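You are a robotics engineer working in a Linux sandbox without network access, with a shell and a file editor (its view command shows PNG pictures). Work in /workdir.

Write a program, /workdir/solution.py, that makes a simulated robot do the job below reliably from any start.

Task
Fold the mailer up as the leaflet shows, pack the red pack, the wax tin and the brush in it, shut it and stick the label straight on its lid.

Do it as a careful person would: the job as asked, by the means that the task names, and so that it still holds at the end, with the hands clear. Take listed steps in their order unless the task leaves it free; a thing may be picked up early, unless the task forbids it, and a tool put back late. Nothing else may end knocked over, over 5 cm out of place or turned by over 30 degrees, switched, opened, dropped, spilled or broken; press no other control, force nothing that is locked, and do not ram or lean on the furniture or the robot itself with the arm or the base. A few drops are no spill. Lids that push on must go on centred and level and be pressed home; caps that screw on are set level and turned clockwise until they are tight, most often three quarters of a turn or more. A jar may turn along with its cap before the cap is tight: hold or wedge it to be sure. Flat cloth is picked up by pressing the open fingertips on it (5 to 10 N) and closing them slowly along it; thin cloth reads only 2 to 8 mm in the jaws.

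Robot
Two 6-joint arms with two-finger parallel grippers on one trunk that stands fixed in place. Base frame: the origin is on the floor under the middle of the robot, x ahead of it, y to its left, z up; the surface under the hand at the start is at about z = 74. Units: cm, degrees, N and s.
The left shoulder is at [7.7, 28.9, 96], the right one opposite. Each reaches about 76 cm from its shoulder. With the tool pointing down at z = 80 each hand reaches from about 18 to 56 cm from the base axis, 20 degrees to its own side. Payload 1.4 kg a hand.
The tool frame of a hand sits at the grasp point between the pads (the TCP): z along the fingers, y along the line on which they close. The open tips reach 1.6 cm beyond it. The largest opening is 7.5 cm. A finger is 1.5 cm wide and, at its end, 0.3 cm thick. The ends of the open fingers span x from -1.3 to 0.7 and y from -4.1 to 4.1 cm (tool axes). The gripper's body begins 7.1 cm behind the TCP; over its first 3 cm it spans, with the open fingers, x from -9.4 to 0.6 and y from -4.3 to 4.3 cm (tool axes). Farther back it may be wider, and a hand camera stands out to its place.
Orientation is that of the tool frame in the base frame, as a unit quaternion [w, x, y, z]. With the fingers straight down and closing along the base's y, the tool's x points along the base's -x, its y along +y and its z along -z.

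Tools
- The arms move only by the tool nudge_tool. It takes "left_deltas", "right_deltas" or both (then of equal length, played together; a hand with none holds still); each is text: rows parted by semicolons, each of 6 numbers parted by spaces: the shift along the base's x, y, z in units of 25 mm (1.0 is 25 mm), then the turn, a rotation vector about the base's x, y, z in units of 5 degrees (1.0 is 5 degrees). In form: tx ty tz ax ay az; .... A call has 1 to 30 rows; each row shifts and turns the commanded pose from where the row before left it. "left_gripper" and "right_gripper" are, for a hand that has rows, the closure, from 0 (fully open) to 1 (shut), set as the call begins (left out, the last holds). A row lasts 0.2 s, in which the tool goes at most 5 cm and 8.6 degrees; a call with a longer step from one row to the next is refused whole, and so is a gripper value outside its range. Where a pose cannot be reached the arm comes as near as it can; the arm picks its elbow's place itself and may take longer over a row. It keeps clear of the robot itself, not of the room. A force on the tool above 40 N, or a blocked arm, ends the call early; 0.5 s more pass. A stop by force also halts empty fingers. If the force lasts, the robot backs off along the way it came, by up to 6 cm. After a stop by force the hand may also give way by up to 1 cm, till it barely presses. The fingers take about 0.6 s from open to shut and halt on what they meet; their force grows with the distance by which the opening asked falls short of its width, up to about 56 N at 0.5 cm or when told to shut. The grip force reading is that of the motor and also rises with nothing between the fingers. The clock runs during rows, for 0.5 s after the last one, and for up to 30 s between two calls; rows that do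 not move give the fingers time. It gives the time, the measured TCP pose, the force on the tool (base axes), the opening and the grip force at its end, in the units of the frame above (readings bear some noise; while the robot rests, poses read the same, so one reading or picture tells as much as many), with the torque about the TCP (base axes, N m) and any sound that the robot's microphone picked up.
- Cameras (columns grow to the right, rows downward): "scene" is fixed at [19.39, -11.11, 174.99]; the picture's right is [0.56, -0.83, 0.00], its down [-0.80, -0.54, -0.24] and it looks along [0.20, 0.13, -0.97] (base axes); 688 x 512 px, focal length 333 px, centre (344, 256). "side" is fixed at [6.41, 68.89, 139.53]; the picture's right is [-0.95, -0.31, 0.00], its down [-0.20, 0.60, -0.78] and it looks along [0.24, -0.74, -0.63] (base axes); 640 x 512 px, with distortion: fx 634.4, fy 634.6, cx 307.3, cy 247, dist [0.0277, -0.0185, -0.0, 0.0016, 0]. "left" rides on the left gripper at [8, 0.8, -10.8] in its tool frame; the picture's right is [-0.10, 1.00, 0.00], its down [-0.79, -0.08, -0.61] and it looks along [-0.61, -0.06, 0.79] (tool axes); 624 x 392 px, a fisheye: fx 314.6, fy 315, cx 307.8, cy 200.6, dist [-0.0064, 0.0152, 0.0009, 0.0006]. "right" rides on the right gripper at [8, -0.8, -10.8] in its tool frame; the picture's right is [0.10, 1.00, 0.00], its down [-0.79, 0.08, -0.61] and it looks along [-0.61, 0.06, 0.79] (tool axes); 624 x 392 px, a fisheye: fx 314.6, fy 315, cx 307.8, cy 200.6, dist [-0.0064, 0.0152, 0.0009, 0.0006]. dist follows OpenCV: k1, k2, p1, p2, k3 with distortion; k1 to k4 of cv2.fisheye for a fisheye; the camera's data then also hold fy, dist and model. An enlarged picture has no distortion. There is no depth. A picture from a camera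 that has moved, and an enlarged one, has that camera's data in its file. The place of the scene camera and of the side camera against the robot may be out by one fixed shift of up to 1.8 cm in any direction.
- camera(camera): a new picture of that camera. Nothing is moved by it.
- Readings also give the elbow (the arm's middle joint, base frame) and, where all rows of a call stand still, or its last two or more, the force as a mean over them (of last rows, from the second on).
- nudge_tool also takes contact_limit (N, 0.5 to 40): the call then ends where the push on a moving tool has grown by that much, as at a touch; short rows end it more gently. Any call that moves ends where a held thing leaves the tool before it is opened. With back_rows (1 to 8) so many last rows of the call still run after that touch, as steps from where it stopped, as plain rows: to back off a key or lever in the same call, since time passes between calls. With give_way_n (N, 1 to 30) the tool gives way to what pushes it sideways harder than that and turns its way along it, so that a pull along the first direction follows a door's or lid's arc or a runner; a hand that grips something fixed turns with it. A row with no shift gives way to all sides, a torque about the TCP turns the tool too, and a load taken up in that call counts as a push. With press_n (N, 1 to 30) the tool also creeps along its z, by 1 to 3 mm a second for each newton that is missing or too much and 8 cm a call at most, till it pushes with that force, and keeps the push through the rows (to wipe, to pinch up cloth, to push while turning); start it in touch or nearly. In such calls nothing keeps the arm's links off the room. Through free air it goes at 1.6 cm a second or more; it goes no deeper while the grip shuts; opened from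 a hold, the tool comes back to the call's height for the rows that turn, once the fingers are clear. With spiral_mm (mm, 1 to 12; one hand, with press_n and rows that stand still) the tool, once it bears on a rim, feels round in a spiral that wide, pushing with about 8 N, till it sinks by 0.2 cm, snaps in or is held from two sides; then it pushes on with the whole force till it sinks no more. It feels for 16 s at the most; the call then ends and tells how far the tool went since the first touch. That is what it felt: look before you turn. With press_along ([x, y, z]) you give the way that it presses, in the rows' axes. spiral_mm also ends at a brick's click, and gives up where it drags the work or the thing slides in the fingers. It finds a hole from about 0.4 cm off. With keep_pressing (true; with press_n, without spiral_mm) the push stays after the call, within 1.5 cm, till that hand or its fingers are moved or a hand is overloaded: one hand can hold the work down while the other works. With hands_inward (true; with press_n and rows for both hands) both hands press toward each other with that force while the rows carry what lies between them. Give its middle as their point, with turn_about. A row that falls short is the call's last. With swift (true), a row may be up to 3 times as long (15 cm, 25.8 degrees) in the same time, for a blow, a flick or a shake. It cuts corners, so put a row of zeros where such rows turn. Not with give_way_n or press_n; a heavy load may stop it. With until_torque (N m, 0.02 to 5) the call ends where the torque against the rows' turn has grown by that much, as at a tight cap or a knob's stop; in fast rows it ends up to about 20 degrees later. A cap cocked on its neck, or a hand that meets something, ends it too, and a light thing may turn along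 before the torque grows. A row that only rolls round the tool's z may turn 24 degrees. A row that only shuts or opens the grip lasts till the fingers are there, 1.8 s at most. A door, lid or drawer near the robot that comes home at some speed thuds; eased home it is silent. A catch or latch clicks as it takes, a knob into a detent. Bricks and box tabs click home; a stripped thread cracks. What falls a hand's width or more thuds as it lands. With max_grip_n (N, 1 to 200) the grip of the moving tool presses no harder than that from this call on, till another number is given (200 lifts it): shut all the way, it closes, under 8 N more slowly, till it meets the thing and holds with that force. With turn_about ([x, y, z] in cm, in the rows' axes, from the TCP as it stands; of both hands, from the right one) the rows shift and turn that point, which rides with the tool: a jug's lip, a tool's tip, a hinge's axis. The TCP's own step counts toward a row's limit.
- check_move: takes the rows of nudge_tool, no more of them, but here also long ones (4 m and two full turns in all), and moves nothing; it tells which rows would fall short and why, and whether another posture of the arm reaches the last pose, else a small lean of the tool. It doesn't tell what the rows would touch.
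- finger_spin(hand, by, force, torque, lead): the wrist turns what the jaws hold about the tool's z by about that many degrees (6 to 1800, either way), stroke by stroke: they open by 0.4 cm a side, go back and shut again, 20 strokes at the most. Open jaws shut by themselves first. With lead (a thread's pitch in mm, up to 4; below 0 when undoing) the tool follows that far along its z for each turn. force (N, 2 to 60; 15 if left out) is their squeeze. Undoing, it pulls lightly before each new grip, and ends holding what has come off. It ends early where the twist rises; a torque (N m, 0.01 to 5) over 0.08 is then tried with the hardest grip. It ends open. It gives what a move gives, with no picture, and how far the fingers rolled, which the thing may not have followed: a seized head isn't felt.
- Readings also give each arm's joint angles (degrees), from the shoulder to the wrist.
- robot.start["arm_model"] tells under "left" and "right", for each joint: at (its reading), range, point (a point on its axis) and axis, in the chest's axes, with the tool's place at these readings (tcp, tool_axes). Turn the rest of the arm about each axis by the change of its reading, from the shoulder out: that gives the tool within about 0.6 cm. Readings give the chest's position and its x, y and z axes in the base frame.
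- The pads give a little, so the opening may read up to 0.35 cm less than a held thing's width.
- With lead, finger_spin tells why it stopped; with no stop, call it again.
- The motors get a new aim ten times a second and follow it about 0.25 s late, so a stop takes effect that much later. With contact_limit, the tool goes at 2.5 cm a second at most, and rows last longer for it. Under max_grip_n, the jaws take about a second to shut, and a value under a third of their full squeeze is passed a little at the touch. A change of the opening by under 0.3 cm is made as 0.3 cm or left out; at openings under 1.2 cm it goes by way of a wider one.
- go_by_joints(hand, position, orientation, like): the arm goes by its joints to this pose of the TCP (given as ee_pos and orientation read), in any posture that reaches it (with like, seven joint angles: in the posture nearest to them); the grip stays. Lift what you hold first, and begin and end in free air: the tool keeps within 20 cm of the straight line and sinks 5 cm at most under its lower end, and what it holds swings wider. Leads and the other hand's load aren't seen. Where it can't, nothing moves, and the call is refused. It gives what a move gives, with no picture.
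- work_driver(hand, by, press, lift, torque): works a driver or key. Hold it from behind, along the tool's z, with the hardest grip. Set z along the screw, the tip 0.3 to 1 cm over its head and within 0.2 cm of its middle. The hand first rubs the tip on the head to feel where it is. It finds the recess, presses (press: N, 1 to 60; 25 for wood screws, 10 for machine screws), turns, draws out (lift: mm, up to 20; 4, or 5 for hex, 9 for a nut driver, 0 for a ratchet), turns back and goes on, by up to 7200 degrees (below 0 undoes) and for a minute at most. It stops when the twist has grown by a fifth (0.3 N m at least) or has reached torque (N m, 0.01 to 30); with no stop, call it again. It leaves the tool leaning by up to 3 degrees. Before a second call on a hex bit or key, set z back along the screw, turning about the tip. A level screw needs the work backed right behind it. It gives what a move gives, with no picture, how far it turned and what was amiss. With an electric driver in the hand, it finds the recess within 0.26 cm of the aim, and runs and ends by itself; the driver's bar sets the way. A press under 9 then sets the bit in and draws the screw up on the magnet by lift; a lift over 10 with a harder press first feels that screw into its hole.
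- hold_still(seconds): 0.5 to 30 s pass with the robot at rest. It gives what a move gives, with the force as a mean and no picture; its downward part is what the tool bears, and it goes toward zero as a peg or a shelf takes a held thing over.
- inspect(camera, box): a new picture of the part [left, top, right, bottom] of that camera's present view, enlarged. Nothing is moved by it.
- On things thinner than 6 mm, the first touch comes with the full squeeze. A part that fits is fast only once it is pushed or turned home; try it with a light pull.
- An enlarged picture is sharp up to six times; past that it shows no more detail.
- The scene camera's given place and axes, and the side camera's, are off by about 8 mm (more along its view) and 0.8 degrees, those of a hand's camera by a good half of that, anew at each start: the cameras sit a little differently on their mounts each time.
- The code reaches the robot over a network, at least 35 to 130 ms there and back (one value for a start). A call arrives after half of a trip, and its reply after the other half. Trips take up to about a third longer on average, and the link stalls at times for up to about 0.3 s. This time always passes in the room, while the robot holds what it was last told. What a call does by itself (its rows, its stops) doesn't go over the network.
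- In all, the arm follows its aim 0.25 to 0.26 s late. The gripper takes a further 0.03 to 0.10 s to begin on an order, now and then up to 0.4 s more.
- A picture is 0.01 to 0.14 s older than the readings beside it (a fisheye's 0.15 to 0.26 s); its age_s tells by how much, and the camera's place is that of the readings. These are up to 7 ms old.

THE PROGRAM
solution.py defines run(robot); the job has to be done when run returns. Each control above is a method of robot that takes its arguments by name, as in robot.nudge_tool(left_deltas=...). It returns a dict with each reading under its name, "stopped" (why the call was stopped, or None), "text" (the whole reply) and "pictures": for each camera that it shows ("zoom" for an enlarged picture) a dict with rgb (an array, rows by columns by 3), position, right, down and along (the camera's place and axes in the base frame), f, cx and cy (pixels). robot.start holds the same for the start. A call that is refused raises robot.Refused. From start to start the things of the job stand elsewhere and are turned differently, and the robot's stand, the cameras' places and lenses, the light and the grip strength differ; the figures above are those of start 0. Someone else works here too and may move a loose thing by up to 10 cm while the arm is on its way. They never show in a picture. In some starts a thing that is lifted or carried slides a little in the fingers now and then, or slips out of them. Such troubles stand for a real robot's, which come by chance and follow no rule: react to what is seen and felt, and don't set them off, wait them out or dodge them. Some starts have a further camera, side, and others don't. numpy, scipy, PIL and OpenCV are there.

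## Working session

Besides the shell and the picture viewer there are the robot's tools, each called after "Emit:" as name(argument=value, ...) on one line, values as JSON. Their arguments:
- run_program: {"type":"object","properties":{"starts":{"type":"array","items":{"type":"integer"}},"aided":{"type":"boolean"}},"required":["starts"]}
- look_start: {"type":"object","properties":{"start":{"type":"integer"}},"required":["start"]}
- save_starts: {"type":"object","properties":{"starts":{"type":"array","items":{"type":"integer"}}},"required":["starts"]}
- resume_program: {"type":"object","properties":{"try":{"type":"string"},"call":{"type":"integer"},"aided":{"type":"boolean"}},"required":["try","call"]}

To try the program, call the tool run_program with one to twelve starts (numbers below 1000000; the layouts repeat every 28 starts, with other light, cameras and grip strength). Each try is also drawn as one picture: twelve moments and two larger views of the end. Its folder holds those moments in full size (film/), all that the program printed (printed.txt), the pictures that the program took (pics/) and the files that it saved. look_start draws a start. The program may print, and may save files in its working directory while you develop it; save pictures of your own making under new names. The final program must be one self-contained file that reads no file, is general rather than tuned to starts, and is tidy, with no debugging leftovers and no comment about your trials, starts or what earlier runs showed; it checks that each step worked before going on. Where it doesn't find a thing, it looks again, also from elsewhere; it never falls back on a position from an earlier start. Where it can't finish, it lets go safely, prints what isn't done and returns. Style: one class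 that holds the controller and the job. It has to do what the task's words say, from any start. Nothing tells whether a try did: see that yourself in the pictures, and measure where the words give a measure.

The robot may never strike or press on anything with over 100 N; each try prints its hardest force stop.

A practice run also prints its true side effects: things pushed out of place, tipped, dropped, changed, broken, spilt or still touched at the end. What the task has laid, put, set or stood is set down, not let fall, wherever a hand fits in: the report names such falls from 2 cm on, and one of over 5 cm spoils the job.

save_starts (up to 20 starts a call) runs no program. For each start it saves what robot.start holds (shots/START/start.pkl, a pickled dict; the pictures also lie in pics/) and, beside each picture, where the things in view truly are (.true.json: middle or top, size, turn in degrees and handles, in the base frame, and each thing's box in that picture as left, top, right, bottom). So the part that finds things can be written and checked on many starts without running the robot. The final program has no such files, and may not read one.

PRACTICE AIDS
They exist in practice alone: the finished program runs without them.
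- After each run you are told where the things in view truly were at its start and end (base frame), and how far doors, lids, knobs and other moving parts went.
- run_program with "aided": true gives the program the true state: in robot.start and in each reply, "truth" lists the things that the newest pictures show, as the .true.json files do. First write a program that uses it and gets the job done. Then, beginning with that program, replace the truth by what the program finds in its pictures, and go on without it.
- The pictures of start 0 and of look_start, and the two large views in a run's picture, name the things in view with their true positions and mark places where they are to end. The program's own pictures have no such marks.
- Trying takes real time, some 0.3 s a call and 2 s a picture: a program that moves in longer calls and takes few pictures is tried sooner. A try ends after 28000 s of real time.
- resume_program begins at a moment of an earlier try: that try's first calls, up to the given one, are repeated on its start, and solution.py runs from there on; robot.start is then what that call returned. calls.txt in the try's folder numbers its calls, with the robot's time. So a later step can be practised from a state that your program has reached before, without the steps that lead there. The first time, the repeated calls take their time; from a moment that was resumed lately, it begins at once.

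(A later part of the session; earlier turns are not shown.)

Emit:
run_program(starts=[224,225,226,227,228,229,230,231,232,233,234,235])

```text
start 224: the program ran to its end; ended at 1730 s after 990 calls; force stops 0; side effects: none; picture: runs/155_start224/film.png
truly, at the start (base frame, cm): mailer middle [31.3, 2.7, 74.1], turned -82.0 degrees; red pack middle [22.1, -24.4, 74.8], turned 34.0 degrees; mailer inside top [31.7, 2.7, 74.3], turned -82.0 degrees; wax tin middle [34.6, -27.1, 74.8], turned -168.0 degrees; brush middle [54.7, -16.7, 74.9], turned -5.0 degrees; label middle [38.3, 32.6, 81.5], turned -88.0 degrees; mailer left outer wall middle [29.5, 15.6, 74.1], turned to -0.0 degrees (shut 90.0, open 0.0); mailer left back ear middle [38.2, 15.8, 74.1], turned to 0.0 degrees (shut 90.0, open 0.0); mailer back wall middle [40.1, 3.9, 74.1], turned to -0.0 degrees (shut 90.0, open 0.0); mailer left wall top middle [29.0, 19.0, 74.1], turned to 0.0 degrees (shut 90.0, open 0.0); mailer right inner wall middle [34.1, -17.0, 74.1], turned to 0.0 degrees (shut 90.0, open 0.0); mailer left front ear middle [21.1, 13.3, 74.1], turned to -0.0 degrees (shut 90.0, open 0.0); mailer front wall middle [22.6, 1.5, 74.1], turned to 0.0 degrees (shut 90.0, open 0.0); mailer right wall top middle [33.6, -13.6, 74.1], turned to 0.0 degrees (shut 90.0, open 0.0); mailer left inner wall middle [28.6, 22.4, 74.1], turned to 0.0 degrees (shut 90.0, open 0.0); mailer right outer wall middle [33.1, -10.2, 74.1], turned to -0.0 degrees (shut 90.0, open 0.0)
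truly, at the end (base frame, cm): mailer middle [41.8, -5.6, 74.1], turned -90.0 degrees; red pack middle [42.1, -0.8, 75.1], turned 90.0 degrees; mailer inside top [42.2, -5.6, 74.3], turned -90.0 degrees; wax tin middle [42.4, -6.0, 75.1], turned 109.0 degrees; brush middle [41.7, -10.5, 75.2], turned -92.0 degrees; label middle [42.2, -5.4, 80.4], turned -92.0 degrees; label feeder middle [42.3, 32.7, 77.7], turned -88.0 degrees; mailer right wall top middle [41.7, -15.1, 80.5], turned to 81.3 degrees (shut 90.0, open 0.0); mailer right front ear middle [38.5, -15.1, 77.2], turned to 89.5 degrees (shut 90.0, open 0.0); mailer right outer wall middle [41.7, -15.5, 77.3], turned to 89.6 degrees (shut 90.0, open 0.0); mailer right inner wall middle [41.7, -14.8, 77.5], turned to 98.0 degrees (shut 90.0, open 0.0); mailer right lid wing middle [41.8, -13.8, 78.0], turned to 103.2 degrees (shut 90.0, open 0.0); mailer right back ear middle [44.8, -15.1, 77.1], turned to 89.5 degrees (shut 90.0, open 0.0); mailer lid middle [41.8, -5.6, 80.2], turned to 91.3 degrees (shut 90.0, open 0.0); mailer front wall middle [36.1, -5.6, 77.3], turned to 89.2 degrees (shut 90.0, open 0.0); mailer tuck flap middle [36.4, -5.6, 77.2], turned to 88.3 degrees (shut 90.0, open 0.0)
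truly, parts that move: mailer left outer wall turns from 90 (shut) to 0 (open) degrees: -0 at the start, -0 to 90.5 on the way, 89.6 at the end; mailer left back ear turns from 90 (shut) to 0 (open) degrees: 0 at the start, -0.1 to 171.4 on the way, 89.5 at the end; mailer back wall turns from 90 (shut) to 0 (open) degrees: -0 at the start, -0 to 92.4 on the way, 91.2 at the end; mailer left wall top turns from 90 (shut) to 0 (open) degrees: 0 at the start, 0 to 99.6 on the way, 85.1 at the end; mailer right inner wall turns from 90 (shut) to 0 (open) degrees: 0 at the start, 0 to 100 on the way, 98 at the end; mailer left front ear turns from 90 (shut) to 0 (open) degrees: -0 at the start, -28 to 172 on the way, 89.5 at the end; mailer front wall turns from 90 (shut) to 0 (open) degrees: 0 at the start, 0 to 147.2 on the way, 89.2 at the end; mailer right wall top turns from 90 (shut) to 0 (open) degrees: 0 at the start, 0 to 99.5 on the way, 81.3 at the end

start 225: the program ran to its end; ended at 1753 s after 963 calls; force stops 0; side effects: none; picture: runs/155_start225/film.png
truly, at the start (base frame, cm): mailer middle [26.6, -4.7, 74.1], turned -121.0 degrees; red pack middle [24.3, -34.8, 74.8], turned -85.0 degrees; mailer inside top [27.0, -4.9, 74.3], turned -121.0 degrees; wax tin middle [34.0, -39.0, 74.8], turned -96.0 degrees; brush middle [49.6, -31.2, 74.9], turned 109.0 degrees; label middle [43.6, 18.7, 81.5], turned -90.0 degrees; mailer front wall middle [19.1, -0.2, 74.1], turned to 0.0 degrees (shut 90.0, open 0.0); mailer back wall middle [34.2, -9.2, 74.1], turned to -0.0 degrees (shut 90.0, open 0.0); mailer left outer wall middle [33.3, 6.5, 74.1], turned to -0.0 degrees (shut 90.0, open 0.0); mailer left front ear middle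 [25.3, 10.1, 74.1], turned to -0.0 degrees (shut 90.0, open 0.0); mailer left back ear middle [40.2, 1.2, 74.1], turned to 0.0 degrees (shut 90.0, open 0.0); mailer left wall top middle [35.1, 9.5, 74.1], turned to 0.0 degrees (shut 90.0, open 0.0); mailer right lid wing middle [36.0, -23.1, 74.1], turned to 0.0 degrees (shut 90.0, open 0.0); mailer right outer wall middle [20.0, -15.8, 74.1], turned to -0.0 degrees (shut 90.0, open 0.0); mailer right front ear middle [13.0, -10.5, 74.1], turned to -0.0 degrees (shut 90.0, open 0.0); mailer left inner wall middle [36.8, 12.4, 74.1], turned to 0.0 degrees (shut 90.0, open 0.0)
truly, at the end (base frame, cm): mailer middle [39.5, -2.1, 74.1], turned -80.0 degrees; red pack middle [26.5, -52.3, 74.8], turned -138.0 degrees; mailer inside top [39.9, -2.0, 74.3], turned -80.0 degrees; wax tin middle [54.0, -51.9, 74.8], turned -14.0 degrees; brush middle [60.6, -31.9, 74.9], turned 86.0 degrees; label middle [43.6, 18.7, 81.5], turned -90.0 degrees; label feeder middle [47.7, 18.7, 77.7], turned -90.0 degrees; mailer right lid wing middle [47.1, -12.0, 86.0], turned to 0.1 degrees (shut 90.0, open 0.0); mailer right wall top middle [41.1, -11.5, 80.5], turned to 85.9 degrees (shut 90.0, open 0.0); mailer left lid wing middle [43.4, 9.8, 86.0], turned to 0.0 degrees (shut 90.0, open 0.0); mailer right outer wall middle [41.2, -11.8, 77.3], turned to 89.6 degrees (shut 90.0, open 0.0); mailer right inner wall middle [41.1, -11.1, 77.4], turned to 93.5 degrees (shut 90.0, open 0.0); mailer right back ear middle [44.2, -10.9, 77.2], turned to 89.5 degrees (shut 90.0, open 0.0); mailer left wall top middle [37.9, 7.3, 80.5], turned to 90.0 degrees (shut 90.0, open 0.0); mailer left outer wall middle [37.9, 7.6, 77.3], turned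 to 89.6 degrees (shut 90.0, open 0.0); mailer left front ear middle [34.8, 6.7, 77.2], turned to 89.7 degrees (shut 90.0, open 0.0)
truly, parts that move: mailer front wall turns from 90 (shut) to 0 (open) degrees: 0 at the start, 0 to 146.9 on the way, 89.6 at the end; mailer back wall turns from 90 (shut) to 0 (open) degrees: -0 at the start, -0 to 89.6 on the way, 89.6 at the end; mailer left outer wall turns from 90 (shut) to 0 (open) degrees: -0 at the start, -0.1 to 90.4 on the way, 89.6 at the end; mailer left front ear turns from 90 (shut) to 0 (open) degrees: -0 at the start, -27.9 to 172 on the way, 89.7 at the end; mailer left back ear turns from 90 (shut) to 0 (open) degrees: 0 at the start, 0 to 170.2 on the way, 89.5 at the end; mailer left wall top turns from 90 (shut) to 0 (open) degrees: 0 at the start, -0.1 to 98.2 on the way, 90 at the end; mailer right lid wing turns from 90 (shut) to 0 (open) degrees: 0 at the start, -0.1 to 0.1 on the way, 0.1 at the end; mailer right outer wall turns from 90 (shut) to 0 (open) degrees: -0 at the start, -0 to 90.5 on the way, 89.6 at the end
Stopped: no clear way for the left arm to [36.  7. 85.]. Not done: folding the mailer, packing it, shutting it, labelling it.

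start 226: the program ran to its end; ended at 1830 s after 1021 calls; force stops 0; side effects: none; picture: runs/155_start226/film.png
truly, at the start (base frame, cm): mailer middle [24.8, 12.3, 74.1], turned -113.0 degrees; red pack middle [29.4, -16.7, 74.8], turned -43.0 degrees; mailer inside top [25.1, 12.2, 74.3], turned -113.0 degrees; wax tin middle [42.6, -23.7, 74.8], turned 136.0 degrees; brush middle [41.1, -14.4, 74.9], turned -37.0 degrees; label middle [39.7, 36.9, 81.5], turned -61.0 degrees; mailer right lid wing middle [36.6, -4.6, 74.1], turned to 0.0 degrees (shut 90.0, open 0.0); mailer right back ear middle [28.1, -2.1, 74.1], turned to 0.0 degrees (shut 90.0, open 0.0); mailer right inner wall middle [17.1, -6.0, 74.1], turned to 0.0 degrees (shut 90.0, open 0.0); mailer right wall top middle [18.4, -2.9, 74.1], turned to 0.0 degrees (shut 90.0, open 0.0); mailer back wall middle [32.9, 8.9, 74.1], turned to -0.0 degrees (shut 90.0, open 0.0); mailer right outer wall middle [19.7, 0.3, 74.1], turned to -0.0 degrees (shut 90.0, open 0.0); mailer left back ear middle [37.4, 20.0, 74.1], turned to 0.0 degrees (shut 90.0, open 0.0); mailer left outer wall middle [29.8, 24.3, 74.1], turned to -0.0 degrees (shut 90.0, open 0.0); mailer lid middle [40.9, 5.5, 74.1], turned to -0.0 degrees (shut 90.0, open 0.0); mailer left wall top middle [31.2, 27.5, 74.1], turned to 0.0 degrees (shut 90.0, open 0.0)
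truly, at the end (base frame, cm): mailer middle [42.3, -6.4, 74.1], turned -89.0 degrees; red pack middle [42.6, -1.5, 75.1], turned -88.0 degrees; mailer inside top [42.7, -6.4, 74.3], turned -89.0 degrees; wax tin middle [42.2, -6.3, 75.1], turned 113.0 degrees; brush middle [42.3, -11.4, 75.2], turned -89.0 degrees; label middle [43.1, -6.2, 80.4], turned -88.0 degrees; label feeder middle [43.2, 38.8, 77.7], turned -60.0 degrees; mailer right wall top middle [42.5, -15.9, 80.5], turned to 83.1 degrees (shut 90.0, open 0.0); mailer right front ear middle [39.3, -16.0, 77.2], turned to 89.5 degrees (shut 90.0, open 0.0); mailer right outer wall middle [42.5, -16.3, 77.3], turned to 89.6 degrees (shut 90.0, open 0.0); mailer right inner wall middle [42.5, -15.5, 77.4], turned to 96.2 degrees (shut 90.0, open 0.0); mailer right lid wing middle [42.6, -14.6, 78.0], turned to 103.3 degrees (shut 90.0, open 0.0); mailer right back ear middle [45.6, -15.8, 77.1], turned to 89.5 degrees (shut 90.0, open 0.0); mailer lid middle [42.3, -6.4, 80.2], turned to 91.2 degrees (shut 90.0, open 0.0); mailer front wall middle [36.6, -6.5, 77.3], turned to 89.2 degrees (shut 90.0, open 0.0); mailer tuck flap middle [36.9, -6.5, 77.2], turned to 88.4 degrees (shut 90.0, open 0.0)
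truly, parts that move: mailer right lid wing turns from 90 (shut) to 0 (open) degrees: 0 at the start, -0.6 to 172 on the way, 103.3 at the end; mailer right back ear turns from 90 (shut) to 0 (open) degrees: 0 at the start, 0 to 166.1 on the way, 89.5 at the end; mailer right inner wall turns from 90 (shut) to 0 (open) degrees: 0 at the start, -0.1 to 98.2 on the way, 96.2 at the end; mailer right wall top turns from 90 (shut) to 0 (open) degrees: 0 at the start, -0.1 to 99.5 on the way, 83.1 at the end; mailer back wall turns from 90 (shut) to 0 (open) degrees: -0 at the start, -0.2 to 91.2 on the way, 91.2 at the end; mailer right outer wall turns from 90 (shut) to 0 (open) degrees: -0 at the start, -0.2 to 90.5 on the way, 89.6 at the end; mailer left back ear turns from 90 (shut) to 0 (open) degrees: 0 at the start, 0 to 170.8 on the way, 89.5 at the end; mailer left outer wall turns from 90 (shut) to 0 (open) degrees: -0 at the start, -0 to 90.4 on the way, 89.6 at the end

start 227: the program ran to its end; ended at 1403 s after 807 calls; force stops 0; side effects: none; picture: runs/155_start227/film.png
truly, at the start (base frame, cm): mailer middle [42.1, 8.6, 74.2], turned -94.0 degrees; red pack middle [34.1, -25.9, 74.8], turned -70.0 degrees; mailer inside top [42.5, 8.6, 74.3], turned -94.0 degrees; wax tin middle [60.7, -16.7, 74.8], turned -27.0 degrees; brush middle [45.8, -23.2, 74.9], turned 109.0 degrees; label middle [43.4, 37.8, 81.5], turned -65.0 degrees; mailer front wall middle [33.3, 9.3, 74.2], turned to 0.0 degrees (shut 90.0, open 0.0); mailer right front ear middle [32.5, -2.7, 74.2], turned to -0.0 degrees (shut 90.0, open 0.0); mailer left front ear middle [34.3, 21.2, 74.2], turned to -0.0 degrees (shut 90.0, open 0.0); mailer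 right outer wall middle [41.1, -4.3, 74.2], turned to -0.0 degrees (shut 90.0, open 0.0); mailer left outer wall middle [43.0, 21.6, 74.2], turned to -0.0 degrees (shut 90.0, open 0.0); mailer right wall top middle [40.8, -7.8, 74.2], turned to 0.0 degrees (shut 90.0, open 0.0); mailer left wall top middle [43.3, 25.1, 74.2], turned to 0.0 degrees (shut 90.0, open 0.0); mailer right inner wall middle [40.6, -11.2, 74.2], turned to 0.0 degrees (shut 90.0, open 0.0); mailer back wall middle [50.9, 8.0, 74.1], turned to 0.0 degrees (shut 90.0, open 0.0); mailer left inner wall middle [43.6, 28.5, 74.2], turned to 0.0 degrees (shut 90.0, open 0.0)
truly, at the end (base frame, cm): mailer middle [40.3, -5.7, 74.1], turned -86.0 degrees; red pack middle [40.0, -0.6, 75.1], turned -89.0 degrees; mailer inside top [40.7, -5.6, 74.3], turned -86.0 degrees; wax tin middle [40.5, -5.4, 75.1], turned -16.0 degrees; brush middle [40.4, -10.7, 75.2], turned 94.0 degrees; label middle [40.1, -6.0, 80.4], turned -85.0 degrees; label feeder middle [47.1, 39.5, 77.7], turned -65.0 degrees; mailer right wall top middle [40.9, -15.2, 80.5], turned to 81.2 degrees (shut 90.0, open 0.0); mailer right front ear middle [37.7, -15.4, 77.2], turned to 89.5 degrees (shut 90.0, open 0.0); mailer right outer wall middle [40.9, -15.5, 77.3], turned to 89.6 degrees (shut 90.0, open 0.0); mailer right inner wall middle [40.9, -14.8, 77.5], turned to 98.1 degrees (shut 90.0, open 0.0); mailer right lid wing middle [40.9, -13.8, 78.0], turned to 103.3 degrees (shut 90.0, open 0.0); mailer right back ear middle [44.0, -14.9, 77.1], turned to 89.5 degrees (shut 90.0, open 0.0); mailer lid middle [40.3, -5.7, 80.2], turned to 91.2 degrees (shut 90.0, open 0.0); mailer front wall middle [34.6, -6.0, 77.3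], turned to 89.2 degrees (shut 90.0, open 0.0); mailer tuck flap middle [34.9, -6.0, 77.2], turned to 88.4 degrees (shut 90.0, open 0.0)
truly, parts that move: mailer front wall turns from 90 (shut) to 0 (open) degrees: 0 at the start, 0 to 144.2 on the way, 89.2 at the end; mailer right front ear turns from 90 (shut) to 0 (open) degrees: -0 at the start, -21.4 to 172 on the way, 89.5 at the end; mailer left front ear turns from 90 (shut) to 0 (open) degrees: -0 at the start, -21.4 to 172 on the way, 89.5 at the end; mailer right outer wall turns from 90 (shut) to 0 (open) degrees: -0 at the start, -0 to 90.8 on the way, 89.6 at the end; mailer left outer wall turns from 90 (shut) to 0 (open) degrees: -0 at the start, -0 to 90.4 on the way, 89.6 at the end; mailer right wall top turns from 90 (shut) to 0 (open) degrees: 0 at the start, -0.1 to 96.9 on the way, 81.2 at the end; mailer left wall top turns from 90 (shut) to 0 (open) degrees: 0 at the start, 0 to 98.5 on the way, 80 at the end; mailer right inner wall turns from 90 (shut) to 0 (open) degrees: 0 at the start, 0 to 109 on the way, 98.1 at the end

start 228: the program ran to its end; ended at 1528 s after 869 calls; force stops 0; side effects: none; picture: runs/155_start228/film.png
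truly, at the start (base frame, cm): mailer middle [38.9, 7.8, 74.1], turned -74.0 degrees; red pack middle [50.3, -21.3, 74.8], turned -92.0 degrees; mailer inside top [39.3, 7.9, 74.3], turned -74.0 degrees; wax tin middle [29.3, -23.0, 74.8], turned 146.0 degrees; brush middle [60.6, -28.9, 74.9], turned 119.0 degrees; label middle [44.7, 39.6, 81.5], turned -124.0 degrees; mailer left front ear middle [27.3, 16.9, 74.1], turned to -0.0 degrees (shut 90.0, open 0.0); mailer front wall middle [30.4, 5.4, 74.1], turned to 0.0 degrees (shut 90.0, open 0.0); mailer left outer wall middle [35.3, 20.3, 74.1], turned to -0.0 degrees (shut 90.0, open 0.0); mailer right inner wall middle [44.3, -11.4, 74.1], turned to 0.0 degrees (shut 90.0, open 0.0); mailer right front ear middle [33.8, -6.1, 74.1], turned to -0.0 degrees (shut 90.0, open 0.0); mailer left wall top middle [34.4, 23.6, 74.1], turned to 0.0 degrees (shut 90.0, open 0.0); mailer right wall top middle [43.4, -8.1, 74.1], turned to 0.0 degrees (shut 90.0, open 0.0); mailer left inner wall middle [33.5, 26.9, 74.1], turned to 0.0 degrees (shut 90.0, open 0.0); mailer right outer wall middle [42.4, -4.7, 74.1], turned to -0.0 degrees (shut 90.0, open 0.0); mailer left back ear middle [43.9, 21.7, 74.1], turned to 0.0 degrees (shut 90.0, open 0.0)
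truly, at the end (base frame, cm): mailer middle [44.1, -5.4, 74.1], turned -107.0 degrees; red pack middle [45.2, -0.2, 75.1], turned -102.0 degrees; mailer inside top [44.5, -5.5, 74.3], turned -107.0 degrees; wax tin middle [44.7, -5.2, 75.1], turned 66.0 degrees; brush middle [42.9, -10.3, 75.2], turned 71.0 degrees; label middle [44.4, -5.2, 80.4], turned -107.0 degrees; label feeder middle [48.0, 37.3, 77.7], turned -124.0 degrees; mailer right wall top middle [41.3, -14.5, 80.5], turned to 85.1 degrees (shut 90.0, open 0.0); mailer right outer wall middle [41.2, -14.8, 77.3], turned to 89.6 degrees (shut 90.0, open 0.0); mailer right front ear middle [38.2, -13.6, 77.2], turned to 89.7 degrees (shut 90.0, open 0.0); mailer right inner wall middle [41.4, -14.1, 77.4], turned to 94.2 degrees (shut 90.0, open 0.0); mailer right back ear middle [44.2, -15.4, 77.1], turned to 89.5 degrees (shut 90.0, open 0.0); mailer right lid wing middle [41.7, -13.2, 78.0], turned to 103.2 degrees (shut 90.0, open 0.0); mailer lid middle [44.1, -5.4, 80.2], turned to 91.2 degrees (shut 90.0, open 0.0); mailer front wall middle [38.6, -3.7, 77.3], turned to 89.2 degrees (shut 90.0, open 0.0); mailer tuck flap middle [38.9, -3.8, 77.2], turned to 88.4 degrees (shut 90.0, open 0.0)
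truly, parts that move: mailer left front ear turns from 90 (shut) to 0 (open) degrees: -0 at the start, -33.7 to 172 on the way, 89.7 at the end; mailer front wall turns from 90 (shut) to 0 (open) degrees: 0 at the start, 0 to 150.1 on the way, 89.2 at the end; mailer left outer wall turns from 90 (shut) to 0 (open) degrees: -0 at the start, -0 to 90.4 on the way, 89.6 at the end; mailer right inner wall turns from 90 (shut) to 0 (open) degrees: 0 at the start, 0 to 109.1 on the way, 94.2 at the end; mailer right front ear turns from 90 (shut) to 0 (open) degrees: -0 at the start, -33.7 to 172 on the way, 89.7 at the end; mailer left wall top turns from 90 (shut) to 0 (open) degrees: 0 at the start, 0 to 99.2 on the way, 92.8 at the end; mailer right wall top turns from 90 (shut) to 0 (open) degrees: 0 at the start, 0 to 99.5 on the way, 85.1 at the end; mailer left inner wall turns from 90 (shut) to 0 (open) degrees: 0 at the start, 0 to 108 on the way, 86.5 at the end

start 229: the program ran to its end; ended at 1460 s after 825 calls; force stops 0; side effects: none; picture: runs/155_start229/film.png
truly, at the start (base frame, cm): mailer middle [29.3, 11.1, 74.1], turned -94.0 degrees; red pack middle [28.3, -23.1, 74.8], turned 91.0 degrees; mailer inside top [29.7, 11.1, 74.3], turned -94.0 degrees; wax tin middle [39.1, -20.2, 74.8], turned -173.0 degrees; brush middle [51.8, -11.4, 74.9], turned 115.0 degrees; label middle [34.2, 45.1, 81.5], turned -87.0 degrees; mailer left outer wall middle [30.1, 24.1, 74.1], turned to -0.0 degrees (shut 90.0, open 0.0); mailer left back ear middle [38.7, 22.5, 74.1], turned to 0.0 degrees (shut 90.0, open 0.0); mailer left wall top middle [30.4, 27.6, 74.1], turned to 0.0 degrees (shut 90.0, open 0.0); mailer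 left inner wall middle [30.6, 31.0, 74.1], turned to 0.0 degrees (shut 90.0, open 0.0); mailer left front ear middle [21.4, 23.6, 74.1], turned to -0.0 degrees (shut 90.0, open 0.0); mailer back wall middle [38.1, 10.6, 74.1], turned to -0.0 degrees (shut 90.0, open 0.0); mailer left lid wing middle [47.5, 21.0, 74.1], turned to 0.0 degrees (shut 90.0, open 0.0); mailer front wall middle [20.5, 11.7, 74.1], turned to 0.0 degrees (shut 90.0, open 0.0); mailer lid middle [46.7, 10.0, 74.1], turned to -0.0 degrees (shut 90.0, open 0.0); label feeder middle [38.2, 45.4, 77.7], turned -87.0 degrees
truly, at the end (base frame, cm): mailer middle [43.4, -5.6, 74.1], turned -104.0 degrees; red pack middle [45.5, -0.6, 75.1], turned 79.0 degrees; mailer inside top [43.8, -5.7, 74.3], turned -104.0 degrees; wax tin middle [44.9, -5.5, 75.1], turned 112.0 degrees; brush middle [41.8, -10.1, 75.2], turned 74.0 degrees; label middle [43.9, -5.5, 80.4], turned -103.0 degrees; label feeder middle [38.2, 45.4, 77.7], turned -87.0 degrees; mailer right wall top middle [41.1, -14.8, 80.4], turned to 93.1 degrees (shut 90.0, open 0.0); mailer right outer wall middle [41.0, -15.1, 77.3], turned to 89.6 degrees (shut 90.0, open 0.0); mailer right front ear middle [38.0, -14.0, 77.2], turned to 89.5 degrees (shut 90.0, open 0.0); mailer right inner wall middle [41.2, -14.4, 77.3], turned to 86.2 degrees (shut 90.0, open 0.0); mailer right back ear middle [44.1, -15.5, 77.1], turned to 89.5 degrees (shut 90.0, open 0.0); mailer right lid wing middle [41.5, -13.5, 78.0], turned to 103.2 degrees (shut 90.0, open 0.0); mailer lid middle [43.4, -5.6, 80.2], turned to 91.2 degrees (shut 90.0, open 0.0); mailer left front ear middle [42.6, 4.4, 77.2], turned to 89.9 degrees (shut 90.0, open 0.0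); mailer left wall top middle [45.7, 3.7, 80.4], turned to 90.5 degrees (shut 90.0, open 0.0)
truly, parts that move: mailer left outer wall turns from 90 (shut) to 0 (open) degrees: -0 at the start, -0 to 90.5 on the way, 89.6 at the end; mailer left back ear turns from 90 (shut) to 0 (open) degrees: 0 at the start, 0 to 172 on the way, 89.7 at the end; mailer left wall top turns from 90 (shut) to 0 (open) degrees: 0 at the start, 0 to 99.6 on the way, 90.5 at the end; mailer left inner wall turns from 90 (shut) to 0 (open) degrees: 0 at the start, 0 to 100.2 on the way, 88.9 at the end; mailer left front ear turns from 90 (shut) to 0 (open) degrees: -0 at the start, -27.9 to 172 on the way, 89.9 at the end; mailer back wall turns from 90 (shut) to 0 (open) degrees: -0 at the start, -0 to 91.2 on the way, 91.2 at the end; mailer left lid wing turns from 90 (shut) to 0 (open) degrees: 0 at the start, 0 to 172 on the way, 97.9 at the end; mailer front wall turns from 90 (shut) to 0 (open) degrees: 0 at the start, 0 to 146.5 on the way, 89.2 at the end

start 230: the program ran to its end; ended at 1514 s after 871 calls; force stops 1, the hardest at 40 N; side effects: none; picture: runs/155_start230/film.png
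truly, at the start (base frame, cm): mailer middle [43.1, 3.5, 74.1], turned -115.0 degrees; red pack middle [37.4, -36.6, 74.8], turned -68.0 degrees; mailer inside top [43.4, 3.3, 74.3], turned -115.0 degrees; wax tin middle [61.2, -28.1, 74.8], turned -71.0 degrees; brush middle [52.3, -29.5, 74.9], turned -58.0 degrees; label middle [54.4, 32.4, 81.5], turned -73.0 degrees; mailer left front ear middle [40.2, 18.0, 74.1], turned to -0.0 degrees (shut 90.0, open 0.0); label feeder middle [58.3, 33.6, 77.7], turned -73.0 degrees; mailer left inner wall middle [51.4, 21.6, 74.1], turned to 0.0 degrees (shut 90.0, open 0.0); mailer left wall top middle [50.0, 18.4, 74.1], turned to 0.0 degrees (shut 90.0, open 0.0); mailer left outer wall middle [48.5, 15.3, 74.1], turned to -0.0 degrees (shut 90.0, open 0.0); mailer front wall middle [35.1, 7.2, 74.1], turned to 0.0 degrees (shut 90.0, open 0.0)
truly, at the end (base frame, cm): mailer middle [41.8, -6.7, 74.1], turned -89.0 degrees; red pack middle [41.6, -1.5, 75.1], turned -87.0 degrees; mailer inside top [42.2, -6.7, 74.3], turned -89.0 degrees; wax tin middle [42.4, -6.3, 75.1], turned -69.0 degrees; brush middle [41.2, -11.6, 75.2], turned -90.0 degrees; label middle [42.0, -6.8, 80.4], turned -89.0 degrees; mailer right wall top middle [42.0, -16.2, 80.5], turned to 85.0 degrees (shut 90.0, open 0.0); mailer right front ear middle [38.8, -16.2, 77.2], turned to 89.5 degrees (shut 90.0, open 0.0); mailer right outer wall middle [42.0, -16.5, 77.3], turned to 89.6 degrees (shut 90.0, open 0.0); mailer right inner wall middle [42.0, -15.8, 77.4], turned to 94.3 degrees (shut 90.0, open 0.0); label feeder middle [58.3, 33.5, 77.7], turned -73.0 degrees; mailer right lid wing middle [42.0, -14.8, 78.0], turned to 103.3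 degrees (shut 90.0, open 0.0); mailer right back ear middle [45.1, -16.1, 77.1], turned to 89.5 degrees (shut 90.0, open 0.0); mailer lid middle [41.8, -6.7, 80.2], turned to 91.2 degrees (shut 90.0, open 0.0); mailer front wall middle [36.1, -6.8, 77.3], turned to 89.2 degrees (shut 90.0, open 0.0); mailer tuck flap middle [36.4, -6.8, 77.2], turned to 88.4 degrees (shut 90.0, open 0.0)
truly, parts that move: mailer left front ear turns from 90 (shut) to 0 (open) degrees: -0 at the start, -33.2 to 172 on the way, 89.5 at the end; mailer left inner wall turns from 90 (shut) to 0 (open) degrees: 0 at the start, 0 to 108.1 on the way, 98.7 at the end; mailer left wall top turns from 90 (shut) to 0 (open) degrees: 0 at the start, 0 to 98.7 on the way, 80.6 at the end; mailer left outer wall turns from 90 (shut) to 0 (open) degrees: -0 at the start, -0 to 90.4 on the way, 89.6 at the end; mailer front wall turns from 90 (shut) to 0 (open) degrees: 0 at the start, 0 to 148.2 on the way, 89.2 at the end; mailer left back ear turns from 90 (shut) to 0 (open) degrees: 0 at the start, 0 to 169.7 on the way, 89.5 at the end; mailer right front ear turns from 90 (shut) to 0 (open) degrees: -0 at the start, -33.2 to 172 on the way, 89.5 at the end; mailer back wall turns from 90 (shut) to 0 (open) degrees: -0 at the start, -0.1 to 91.2 on the way, 91.2 at the end

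start 231: the program ran to its end; ended at 1373 s after 764 calls; force stops 0; side effects: none; picture: runs/155_start231/film.png
truly, at the start (base frame, cm): mailer middle [27.3, 12.0, 74.1], turned -69.0 degrees; red pack middle [26.2, -17.8, 74.8], turned -140.0 degrees; mailer inside top [27.7, 12.1, 74.3], turned -69.0 degrees; wax tin middle [46.0, -5.3, 74.8], turned 56.0 degrees; brush middle [37.8, -17.4, 74.9], turned -37.0 degrees; label middle [43.2, 36.7, 81.5], turned -67.0 degrees; mailer back wall middle [35.5, 15.1, 74.1], turned to -0.0 degrees (shut 90.0, open 0.0); mailer left back ear middle [31.1, 26.3, 74.1], turned to 0.0 degrees (shut 90.0, open 0.0); mailer lid middle [43.6, 18.2, 74.1], turned to -0.0 degrees (shut 90.0, open 0.0); mailer left lid wing middle [39.7, 28.5, 74.1], turned to 0.0 degrees (shut 90.0, open 0.0); mailer left outer wall middle [22.6, 24.1, 74.1], turned to -0.0 degrees (shut 90.0, open 0.0); mailer right back ear middle [39.7, 3.9, 74.1], turned to 0.0 degrees (shut 90.0, open 0.0); mailer left wall top middle [21.4, 27.4, 74.1], turned to 0.0 degrees (shut 90.0, open 0.0); mailer right lid wing middle [47.5, 7.9, 74.1], turned to 0.0 degrees (shut 90.0, open 0.0); mailer tuck flap middle [51.3, 21.2, 74.1], turned to -0.0 degrees (shut 90.0, open 0.0); mailer front wall middle [19.1, 8.8, 74.1], turned to 0.0 degrees (shut 90.0, open 0.0)
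truly, at the end (base frame, cm): mailer middle [41.6, -5.3, 74.1], turned -89.0 degrees; red pack middle [41.4, -0.2, 75.1], turned -88.0 degrees; wax tin middle [42.2, -5.1, 75.1], turned 14.0 degrees; brush middle [41.9, -10.3, 75.2], turned -90.0 degrees; label middle [42.4, -5.1, 80.4], turned -90.0 degrees; label feeder middle [46.9, 38.3, 77.7], turned -66.0 degrees; mailer right wall top middle [41.7, -14.8, 80.5], turned to 85.3 degrees (shut 90.0, open 0.0); mailer right front ear middle [38.5, -14.8, 77.2], turned to 89.5 degrees (shut 90.0, open 0.0); mailer right outer wall middle [41.7, -15.1, 77.3], turned to 89.6 degrees (shut 90.0, open 0.0); mailer right inner wall middle [41.7, -14.4, 77.4], turned to 94.0 degrees (shut 90.0, open 0.0); mailer right lid wing middle [41.7, -13.4, 78.0], turned to 103.2 degrees (shut 90.0, open 0.0); mailer right back ear middle [44.8, -14.7, 77.1], turned to 89.5 degrees (shut 90.0, open 0.0); mailer lid middle [41.6, -5.3, 80.2], turned to 91.2 degrees (shut 90.0, open 0.0); mailer front wall middle [35.9, -5.3, 77.3], turned to 89.2 degrees (shut 90.0, open 0.0); mailer tuck flap middle [36.2, -5.3, 77.2], turned to 88.4 degrees (shut 90.0, open 0.0); mailer left wall top middle [41.4, 4.2, 80.5], turned to 84.2 degrees (shut 90.0, open 0.0)
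truly, parts that move: mailer back wall turns from 90 (shut) to 0 (open) degrees: -0 at the start, -0 to 91.2 on the way, 91.2 at the end; mailer left back ear turns from 90 (shut) to 0 (open) degrees: 0 at the start, -0.1 to 170.4 on the way, 89.5 at the end; mailer lid turns from 90 (shut) to 0 (open) degrees: -0 at the start, -1.5 to 91.4 on the way, 91.2 at the end; mailer left lid wing turns from 90 (shut) to 0 (open) degrees: 0 at the start, 0 to 172 on the way, 98 at the end; mailer left outer wall turns from 90 (shut) to 0 (open) degrees: -0 at the start, -0 to 90.5 on the way, 89.6 at the end; mailer right back ear turns from 90 (shut) to 0 (open) degrees: 0 at the start, 0 to 169.4 on the way, 89.5 at the end; mailer left wall top turns from 90 (shut) to 0 (open) degrees: 0 at the start, 0 to 99.6 on the way, 84.2 at the end; mailer right lid wing turns from 90 (shut) to 0 (open) degrees: 0 at the start, 0 to 172 on the way, 103.2 at the end

start 232: the program ran to its end; ended at 1928 s after 1123 calls; force stops 0; side effects: none; picture: runs/155_start232/film.png
truly, at the start (base frame, cm): mailer middle [31.3, -2.1, 74.1], turned -85.0 degrees; red pack middle [41.9, -36.7, 74.8], turned -30.0 degrees; mailer inside top [31.7, -2.1, 74.3], turned -85.0 degrees; wax tin middle [25.7, -36.4, 74.8], turned -136.0 degrees; brush middle [49.5, -27.4, 74.9], turned 27.0 degrees; label middle [33.0, 30.7, 81.5], turned -91.0 degrees; mailer right inner wall middle [32.9, -22.0, 74.1], turned to 0.0 degrees (shut 90.0, open 0.0); mailer front wall middle [22.6, -2.8, 74.1], turned to 0.0 degrees (shut 90.0, open 0.0); mailer left outer wall middle [30.3, 10.8, 74.1], turned to -0.0 degrees (shut 90.0, open 0.0); mailer left front ear middle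 [21.7, 9.1, 74.1], turned to -0.0 degrees (shut 90.0, open 0.0); mailer right wall top middle [32.6, -18.6, 74.1], turned to 0.0 degrees (shut 90.0, open 0.0); mailer left wall top middle [30.0, 14.3, 74.1], turned to 0.0 degrees (shut 90.0, open 0.0); mailer back wall middle [40.1, -1.4, 74.1], turned to -0.0 degrees (shut 90.0, open 0.0); mailer right outer wall middle [32.3, -15.1, 74.1], turned to -0.0 degrees (shut 90.0, open 0.0); mailer right front ear middle [23.6, -14.8, 74.1], turned to -0.0 degrees (shut 90.0, open 0.0); mailer left back ear middle [39.0, 10.5, 74.1], turned to 0.0 degrees (shut 90.0, open 0.0)
truly, at the end (base frame, cm): mailer middle [42.4, -6.3, 74.1], turned -90.0 degrees; red pack middle [42.3, -0.9, 75.1], turned -89.0 degrees; mailer inside top [42.8, -6.3, 74.3], turned -90.0 degrees; wax tin middle [42.7, -5.8, 75.1], turned -15.0 degrees; brush middle [42.3, -11.1, 75.2], turned 90.0 degrees; label middle [42.8, -6.4, 80.4], turned -92.0 degrees; label feeder middle [37.0, 30.6, 77.7], turned -91.0 degrees; mailer right wall top middle [42.3, -15.8, 80.5], turned to 87.2 degrees (shut 90.0, open 0.0); mailer right front ear middle [39.1, -15.8, 77.2], turned to 89.5 degrees (shut 90.0, open 0.0); mailer right outer wall middle [42.3, -16.1, 77.3], turned to 89.6 degrees (shut 90.0, open 0.0); mailer right inner wall middle [42.3, -15.4, 77.4], turned to 92.1 degrees (shut 90.0, open 0.0); mailer right lid wing middle [42.4, -14.4, 78.0], turned to 103.1 degrees (shut 90.0, open 0.0); mailer right back ear middle [45.4, -15.8, 77.1], turned to 89.5 degrees (shut 90.0, open 0.0); mailer lid middle [42.4, -6.3, 80.2], turned to 91.3 degrees (shut 90.0, open 0.0); mailer front wall middle [36.7, -6.3, 77.3], turned to 89.3 degrees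 (shut 90.0, open 0.0); mailer tuck flap middle [37.0, -6.3, 77.2], turned to 88.3 degrees (shut 90.0, open 0.0)
truly, parts that move: mailer right inner wall turns from 90 (shut) to 0 (open) degrees: 0 at the start, 0 to 94.4 on the way, 92.1 at the end; mailer front wall turns from 90 (shut) to 0 (open) degrees: 0 at the start, 0 to 146.9 on the way, 89.3 at the end; mailer left outer wall turns from 90 (shut) to 0 (open) degrees: -0 at the start, -0.1 to 90.5 on the way, 89.6 at the end; mailer left front ear turns from 90 (shut) to 0 (open) degrees: -0 at the start, -27.9 to 172 on the way, 89.5 at the end; mailer right wall top turns from 90 (shut) to 0 (open) degrees: 0 at the start, 0 to 99.4 on the way, 87.2 at the end; mailer left wall top turns from 90 (shut) to 0 (open) degrees: 0 at the start, 0 to 98.9 on the way, 80.2 at the end; mailer back wall turns from 90 (shut) to 0 (open) degrees: -0 at the start, -0 to 91.2 on the way, 91.1 at the end; mailer right outer wall turns from 90 (shut) to 0 (open) degrees: -0 at the start, -0 to 90.5 on the way, 89.6 at the end

start 233: the program ran to its end; ended at 1729 s after 1039 calls; force stops 0; side effects: none; picture: runs/155_start233/film.png
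truly, at the start (base frame, cm): mailer middle [28.1, 9.2, 74.1], turned -63.0 degrees; red pack middle [43.7, -18.5, 74.8], turned -157.0 degrees; mailer inside top [28.5, 9.4, 74.3], turned -63.0 degrees; wax tin middle [27.8, -25.0, 74.8], turned -5.0 degrees; brush middle [49.6, -28.5, 74.9], turned -167.0 degrees; label middle [25.2, 37.0, 81.5], turned -70.0 degrees; mailer back wall middle [36.0, 13.2, 74.1], turned to -0.0 degrees (shut 90.0, open 0.0); mailer right back ear middle [41.2, 2.4, 74.1], turned to 0.0 degrees (shut 90.0, open 0.0); mailer lid middle [43.7, 17.0, 74.1], turned to -0.0 degrees (shut 90.0, open 0.0); mailer left back ear middle [30.5, 23.8, 74.1], turned to 0.0 degrees (shut 90.0, open 0.0); mailer front wall middle [20.3, 5.3, 74.1], turned to 0.0 degrees (shut 90.0, open 0.0); mailer right outer wall middle [33.9, -2.4, 74.1], turned to -0.0 degrees (shut 90.0, open 0.0); mailer left outer wall middle [22.3, 20.9, 74.1], turned to -0.0 degrees (shut 90.0, open 0.0); mailer right wall top middle [35.5, -5.5, 74.1], turned to 0.0 degrees (shut 90.0, open 0.0); mailer right lid wing middle [48.7, 7.2, 74.1], turned to 0.0 degrees (shut 90.0, open 0.0); mailer right inner wall middle [37.0, -8.6, 74.1], turned to 0.0 degrees (shut 90.0, open 0.0)
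truly, at the end (base frame, cm): mailer middle [42.3, -7.3, 74.1], turned -89.0 degrees; red pack middle [41.8, -1.9, 75.1], turned -88.0 degrees; mailer inside top [42.7, -7.3, 74.3], turned -89.0 degrees; wax tin middle [42.4, -6.7, 75.1], turned -21.0 degrees; brush middle [41.7, -12.0, 75.2], turned -90.0 degrees; label middle [42.2, -7.1, 80.4], turned -92.0 degrees; label feeder middle [29.0, 38.4, 77.7], turned -70.0 degrees; mailer right wall top middle [42.4, -16.8, 80.5], turned to 84.1 degrees (shut 90.0, open 0.0); mailer right front ear middle [39.2, -16.8, 77.2], turned to 89.5 degrees (shut 90.0, open 0.0); mailer right outer wall middle [42.4, -17.1, 77.3], turned to 89.6 degrees (shut 90.0, open 0.0); mailer right inner wall middle [42.4, -16.4, 77.4], turned to 95.2 degrees (shut 90.0, open 0.0); mailer right lid wing middle [42.4, -15.5, 78.0], turned to 103.2 degrees (shut 90.0, open 0.0); mailer right back ear middle [45.4, -16.8, 77.1], turned to 89.5 degrees (shut 90.0, open 0.0); mailer lid middle [42.3, -7.3, 80.2], turned to 91.3 degrees (shut 90.0, open 0.0); mailer front wall middle [36.6, -7.4, 77.3], turned to 89.2 degrees (shut 90.0, open 0.0); mailer tuck flap middle [36.9, -7.3, 77.2], turned to 88.3 degrees (shut 90.0, open 0.0)
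truly, parts that move: mailer back wall turns from 90 (shut) to 0 (open) degrees: -0 at the start, -0.1 to 92.1 on the way, 91.2 at the end; mailer right back ear turns from 90 (shut) to 0 (open) degrees: 0 at the start, 0 to 168.5 on the way, 89.5 at the end; mailer lid turns from 90 (shut) to 0 (open) degrees: -0 at the start, -1.5 to 91.5 on the way, 91.3 at the end; mailer left back ear turns from 90 (shut) to 0 (open) degrees: 0 at the start, 0 to 168.3 on the way, 89.5 at the end; mailer front wall turns from 90 (shut) to 0 (open) degrees: 0 at the start, 0 to 143.4 on the way, 89.2 at the end; mailer right outer wall turns from 90 (shut) to 0 (open) degrees: -0 at the start, -0.1 to 90.5 on the way, 89.6 at the end; mailer left outer wall turns from 90 (shut) to 0 (open) degrees: -0 at the start, -0 to 90.5 on the way, 89.6 at the end; mailer right wall top turns from 90 (shut) to 0 (open) degrees: 0 at the start, 0 to 99.3 on the way, 84.1 at the end

start 234: the program ran to its end; ended at 1488 s after 846 calls; force stops 1, the hardest at 42 N; side effects: none; picture: runs/155_start234/film.png
truly, at the start (base frame, cm): mailer middle [37.6, 3.1, 74.1], turned -97.0 degrees; red pack middle [46.6, -30.0, 74.8], turned 35.0 degrees; mailer inside top [38.0, 3.0, 74.3], turned -97.0 degrees; wax tin middle [57.7, -20.4, 74.8], turned 163.0 degrees; brush middle [27.5, -32.6, 74.9], turned 102.0 degrees; label middle [33.6, 40.3, 81.5], turned -107.0 degrees; mailer right inner wall middle [35.2, -16.7, 74.1], turned to 0.0 degrees (shut 90.0, open 0.0); mailer front wall middle [28.9, 4.1, 74.1], turned to 0.0 degrees (shut 90.0, open 0.0); mailer right wall top middle [35.6, -13.3, 74.1], turned to 0.0 degrees (shut 90.0, open 0.0); mailer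 left front ear middle [30.4, 16.0, 74.1], turned to -0.0 degrees (shut 90.0, open 0.0); mailer left outer wall middle [39.1, 16.0, 74.1], turned to -0.0 degrees (shut 90.0, open 0.0); mailer right outer wall middle [36.0, -9.8, 74.1], turned to -0.0 degrees (shut 90.0, open 0.0); mailer left wall top middle [39.6, 19.4, 74.1], turned to 0.0 degrees (shut 90.0, open 0.0); mailer right front ear middle [27.5, -7.8, 74.1], turned to -0.0 degrees (shut 90.0, open 0.0); mailer right back ear middle [44.7, -9.9, 74.1], turned to 0.0 degrees (shut 90.0, open 0.0); mailer back wall middle [46.3, 2.0, 74.1], turned to -0.0 degrees (shut 90.0, open 0.0)
truly, at the end (base frame, cm): mailer middle [43.1, -6.5, 74.1], turned -103.0 degrees; red pack middle [44.2, -1.5, 75.1], turned 77.0 degrees; mailer inside top [43.5, -6.5, 74.3], turned -103.0 degrees; wax tin middle [43.6, -6.4, 75.1], turned 121.0 degrees; label middle [43.6, -6.8, 80.5], turned -100.0 degrees; label feeder middle [37.5, 39.1, 77.7], turned -107.0 degrees; mailer right wall top middle [41.1, -15.7, 80.4], turned to 92.8 degrees (shut 90.0, open 0.0); mailer right outer wall middle [41.0, -16.1, 77.3], turned to 89.6 degrees (shut 90.0, open 0.0); mailer right front ear middle [37.9, -15.0, 77.2], turned to 89.5 degrees (shut 90.0, open 0.0); mailer right inner wall middle [41.1, -15.4, 77.3], turned to 86.5 degrees (shut 90.0, open 0.0); mailer right back ear middle [44.1, -16.4, 77.1], turned to 89.5 degrees (shut 90.0, open 0.0); mailer right lid wing middle [41.4, -14.4, 78.0], turned to 103.2 degrees (shut 90.0, open 0.0); mailer lid middle [43.2, -6.5, 80.2], turned to 91.2 degrees (shut 90.0, open 0.0); mailer front wall middle [37.6, -5.2, 77.3], turned to 89.2 degrees (shut 90.0, open 0.0); mailer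 tuck flap middle [37.9, -5.3, 77.2], turned to 88.4 degrees (shut 90.0, open 0.0); mailer back wall middle [48.6, -7.7, 77.3], turned to 91.2 degrees (shut 90.0, open 0.0)
truly, parts that move: mailer right inner wall turns from 90 (shut) to 0 (open) degrees: 0 at the start, 0 to 102 on the way, 86.5 at the end; mailer front wall turns from 90 (shut) to 0 (open) degrees: 0 at the start, 0 to 144 on the way, 89.2 at the end; mailer right wall top turns from 90 (shut) to 0 (open) degrees: 0 at the start, 0 to 99 on the way, 92.8 at the end; mailer left front ear turns from 90 (shut) to 0 (open) degrees: -0 at the start, -20.7 to 172 on the way, 89.5 at the end; mailer left outer wall turns from 90 (shut) to 0 (open) degrees: -0 at the start, -0 to 90.4 on the way, 89.6 at the end; mailer right outer wall turns from 90 (shut) to 0 (open) degrees: -0 at the start, -0 to 90.5 on the way, 89.6 at the end; mailer left wall top turns from 90 (shut) to 0 (open) degrees: 0 at the start, 0 to 99.4 on the way, 91.9 at the end; mailer right front ear turns from 90 (shut) to 0 (open) degrees: -0 at the start, -20.7 to 172 on the way, 89.5 at the end

start 235: the program ran to its end; ended at 1572 s after 904 calls; force stops 0; side effects: none; picture: runs/155_start235/film.png
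truly, at the start (base frame, cm): mailer middle [40.7, 4.3, 74.1], turned -89.0 degrees; red pack middle [36.5, -25.7, 74.8], turned -16.0 degrees; mailer inside top [41.1, 4.3, 74.3], turned -89.0 degrees; wax tin middle [55.3, -17.1, 74.8], turned 142.0 degrees; brush middle [45.2, -26.0, 74.9], turned 73.0 degrees; label middle [39.4, 39.2, 81.5], turned -87.0 degrees; mailer left front ear middle [31.9, 16.2, 74.1], turned to -0.0 degrees (shut 90.0, open 0.0); mailer front wall middle [31.9, 4.2, 74.1], turned to 0.0 degrees (shut 90.0, open 0.0); mailer left outer wall middle [40.5, 17.3, 74.1], turned to -0.0 degrees (shut 90.0, open 0.0); mailer left wall top middle [40.5, 20.8, 74.1], turned to 0.0 degrees (shut 90.0, open 0.0); mailer left inner wall middle [40.5, 24.2, 74.1], turned to 0.0 degrees (shut 90.0, open 0.0); mailer left back ear middle [49.2, 16.4, 74.1], turned to 0.0 degrees (shut 90.0, open 0.0); mailer right front ear middle [32.1, -7.8, 74.1], turned to -0.0 degrees (shut 90.0, open 0.0); mailer back wall middle [49.5, 4.4, 74.1], turned to -0.0 degrees (shut 90.0, open 0.0); mailer right outer wall middle [40.8, -8.7, 74.1], turned to -0.0 degrees (shut 90.0, open 0.0); mailer right wall top middle [40.8, -12.2, 74.1], turned to 0.0 degrees (shut 90.0, open 0.0)
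truly, at the end (base frame, cm): mailer middle [41.3, -5.1, 74.1], turned -92.0 degrees; red pack middle [41.3, 0.2, 75.1], turned -89.0 degrees; mailer inside top [41.7, -5.1, 74.3], turned -92.0 degrees; wax tin middle [41.5, -4.7, 75.1], turned 121.0 degrees; brush middle [40.9, -9.9, 75.2], turned 88.0 degrees; label middle [41.3, -5.2, 80.4], turned -91.0 degrees; label feeder middle [43.4, 39.4, 77.7], turned -87.0 degrees; mailer right wall top middle [41.1, -14.6, 80.5], turned to 85.2 degrees (shut 90.0, open 0.0); mailer right front ear middle [37.9, -14.5, 77.2], turned to 89.5 degrees (shut 90.0, open 0.0); mailer right outer wall middle [41.1, -15.0, 77.3], turned to 89.6 degrees (shut 90.0, open 0.0); mailer right inner wall middle [41.1, -14.2, 77.4], turned to 94.1 degrees (shut 90.0, open 0.0); mailer right lid wing middle [41.2, -13.3, 78.0], turned to 103.3 degrees (shut 90.0, open 0.0); mailer right back ear middle [44.1, -14.7, 77.1], turned to 89.5 degrees (shut 90.0, open 0.0); mailer lid middle [41.3, -5.1, 80.2], turned to 91.2 degrees (shut 90.0, open 0.0); mailer front wall middle [35.6, -5.0, 77.3], turned to 89.2 degrees (shut 90.0, open 0.0); mailer tuck flap middle [35.9, -5.0, 77.2], turned to 88.4 degrees (shut 90.0, open 0.0)
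truly, parts that move: mailer left front ear turns from 90 (shut) to 0 (open) degrees: -0 at the start, -40.7 to 172 on the way, 89.5 at the end; mailer front wall turns from 90 (shut) to 0 (open) degrees: 0 at the start, 0 to 150.1 on the way, 89.2 at the end; mailer left outer wall turns from 90 (shut) to 0 (open) degrees: -0 at the start, -0 to 90.4 on the way, 89.6 at the end; mailer left wall top turns from 90 (shut) to 0 (open) degrees: 0 at the start, 0 to 98.9 on the way, 80.4 at the end; mailer left inner wall turns from 90 (shut) to 0 (open) degrees: 0 at the start, 0 to 109.4 on the way, 98.9 at the end; mailer left back ear turns from 90 (shut) to 0 (open) degrees: 0 at the start, 0 to 168.2 on the way, 89.5 at the end; mailer right front ear turns from 90 (shut) to 0 (open) degrees: -0 at the start, -40.7 to 172 on the way, 89.5 at the end; mailer back wall turns from 90 (shut) to 0 (open) degrees: -0 at the start, -0 to 91.2 on the way, 91.2 at the end
```

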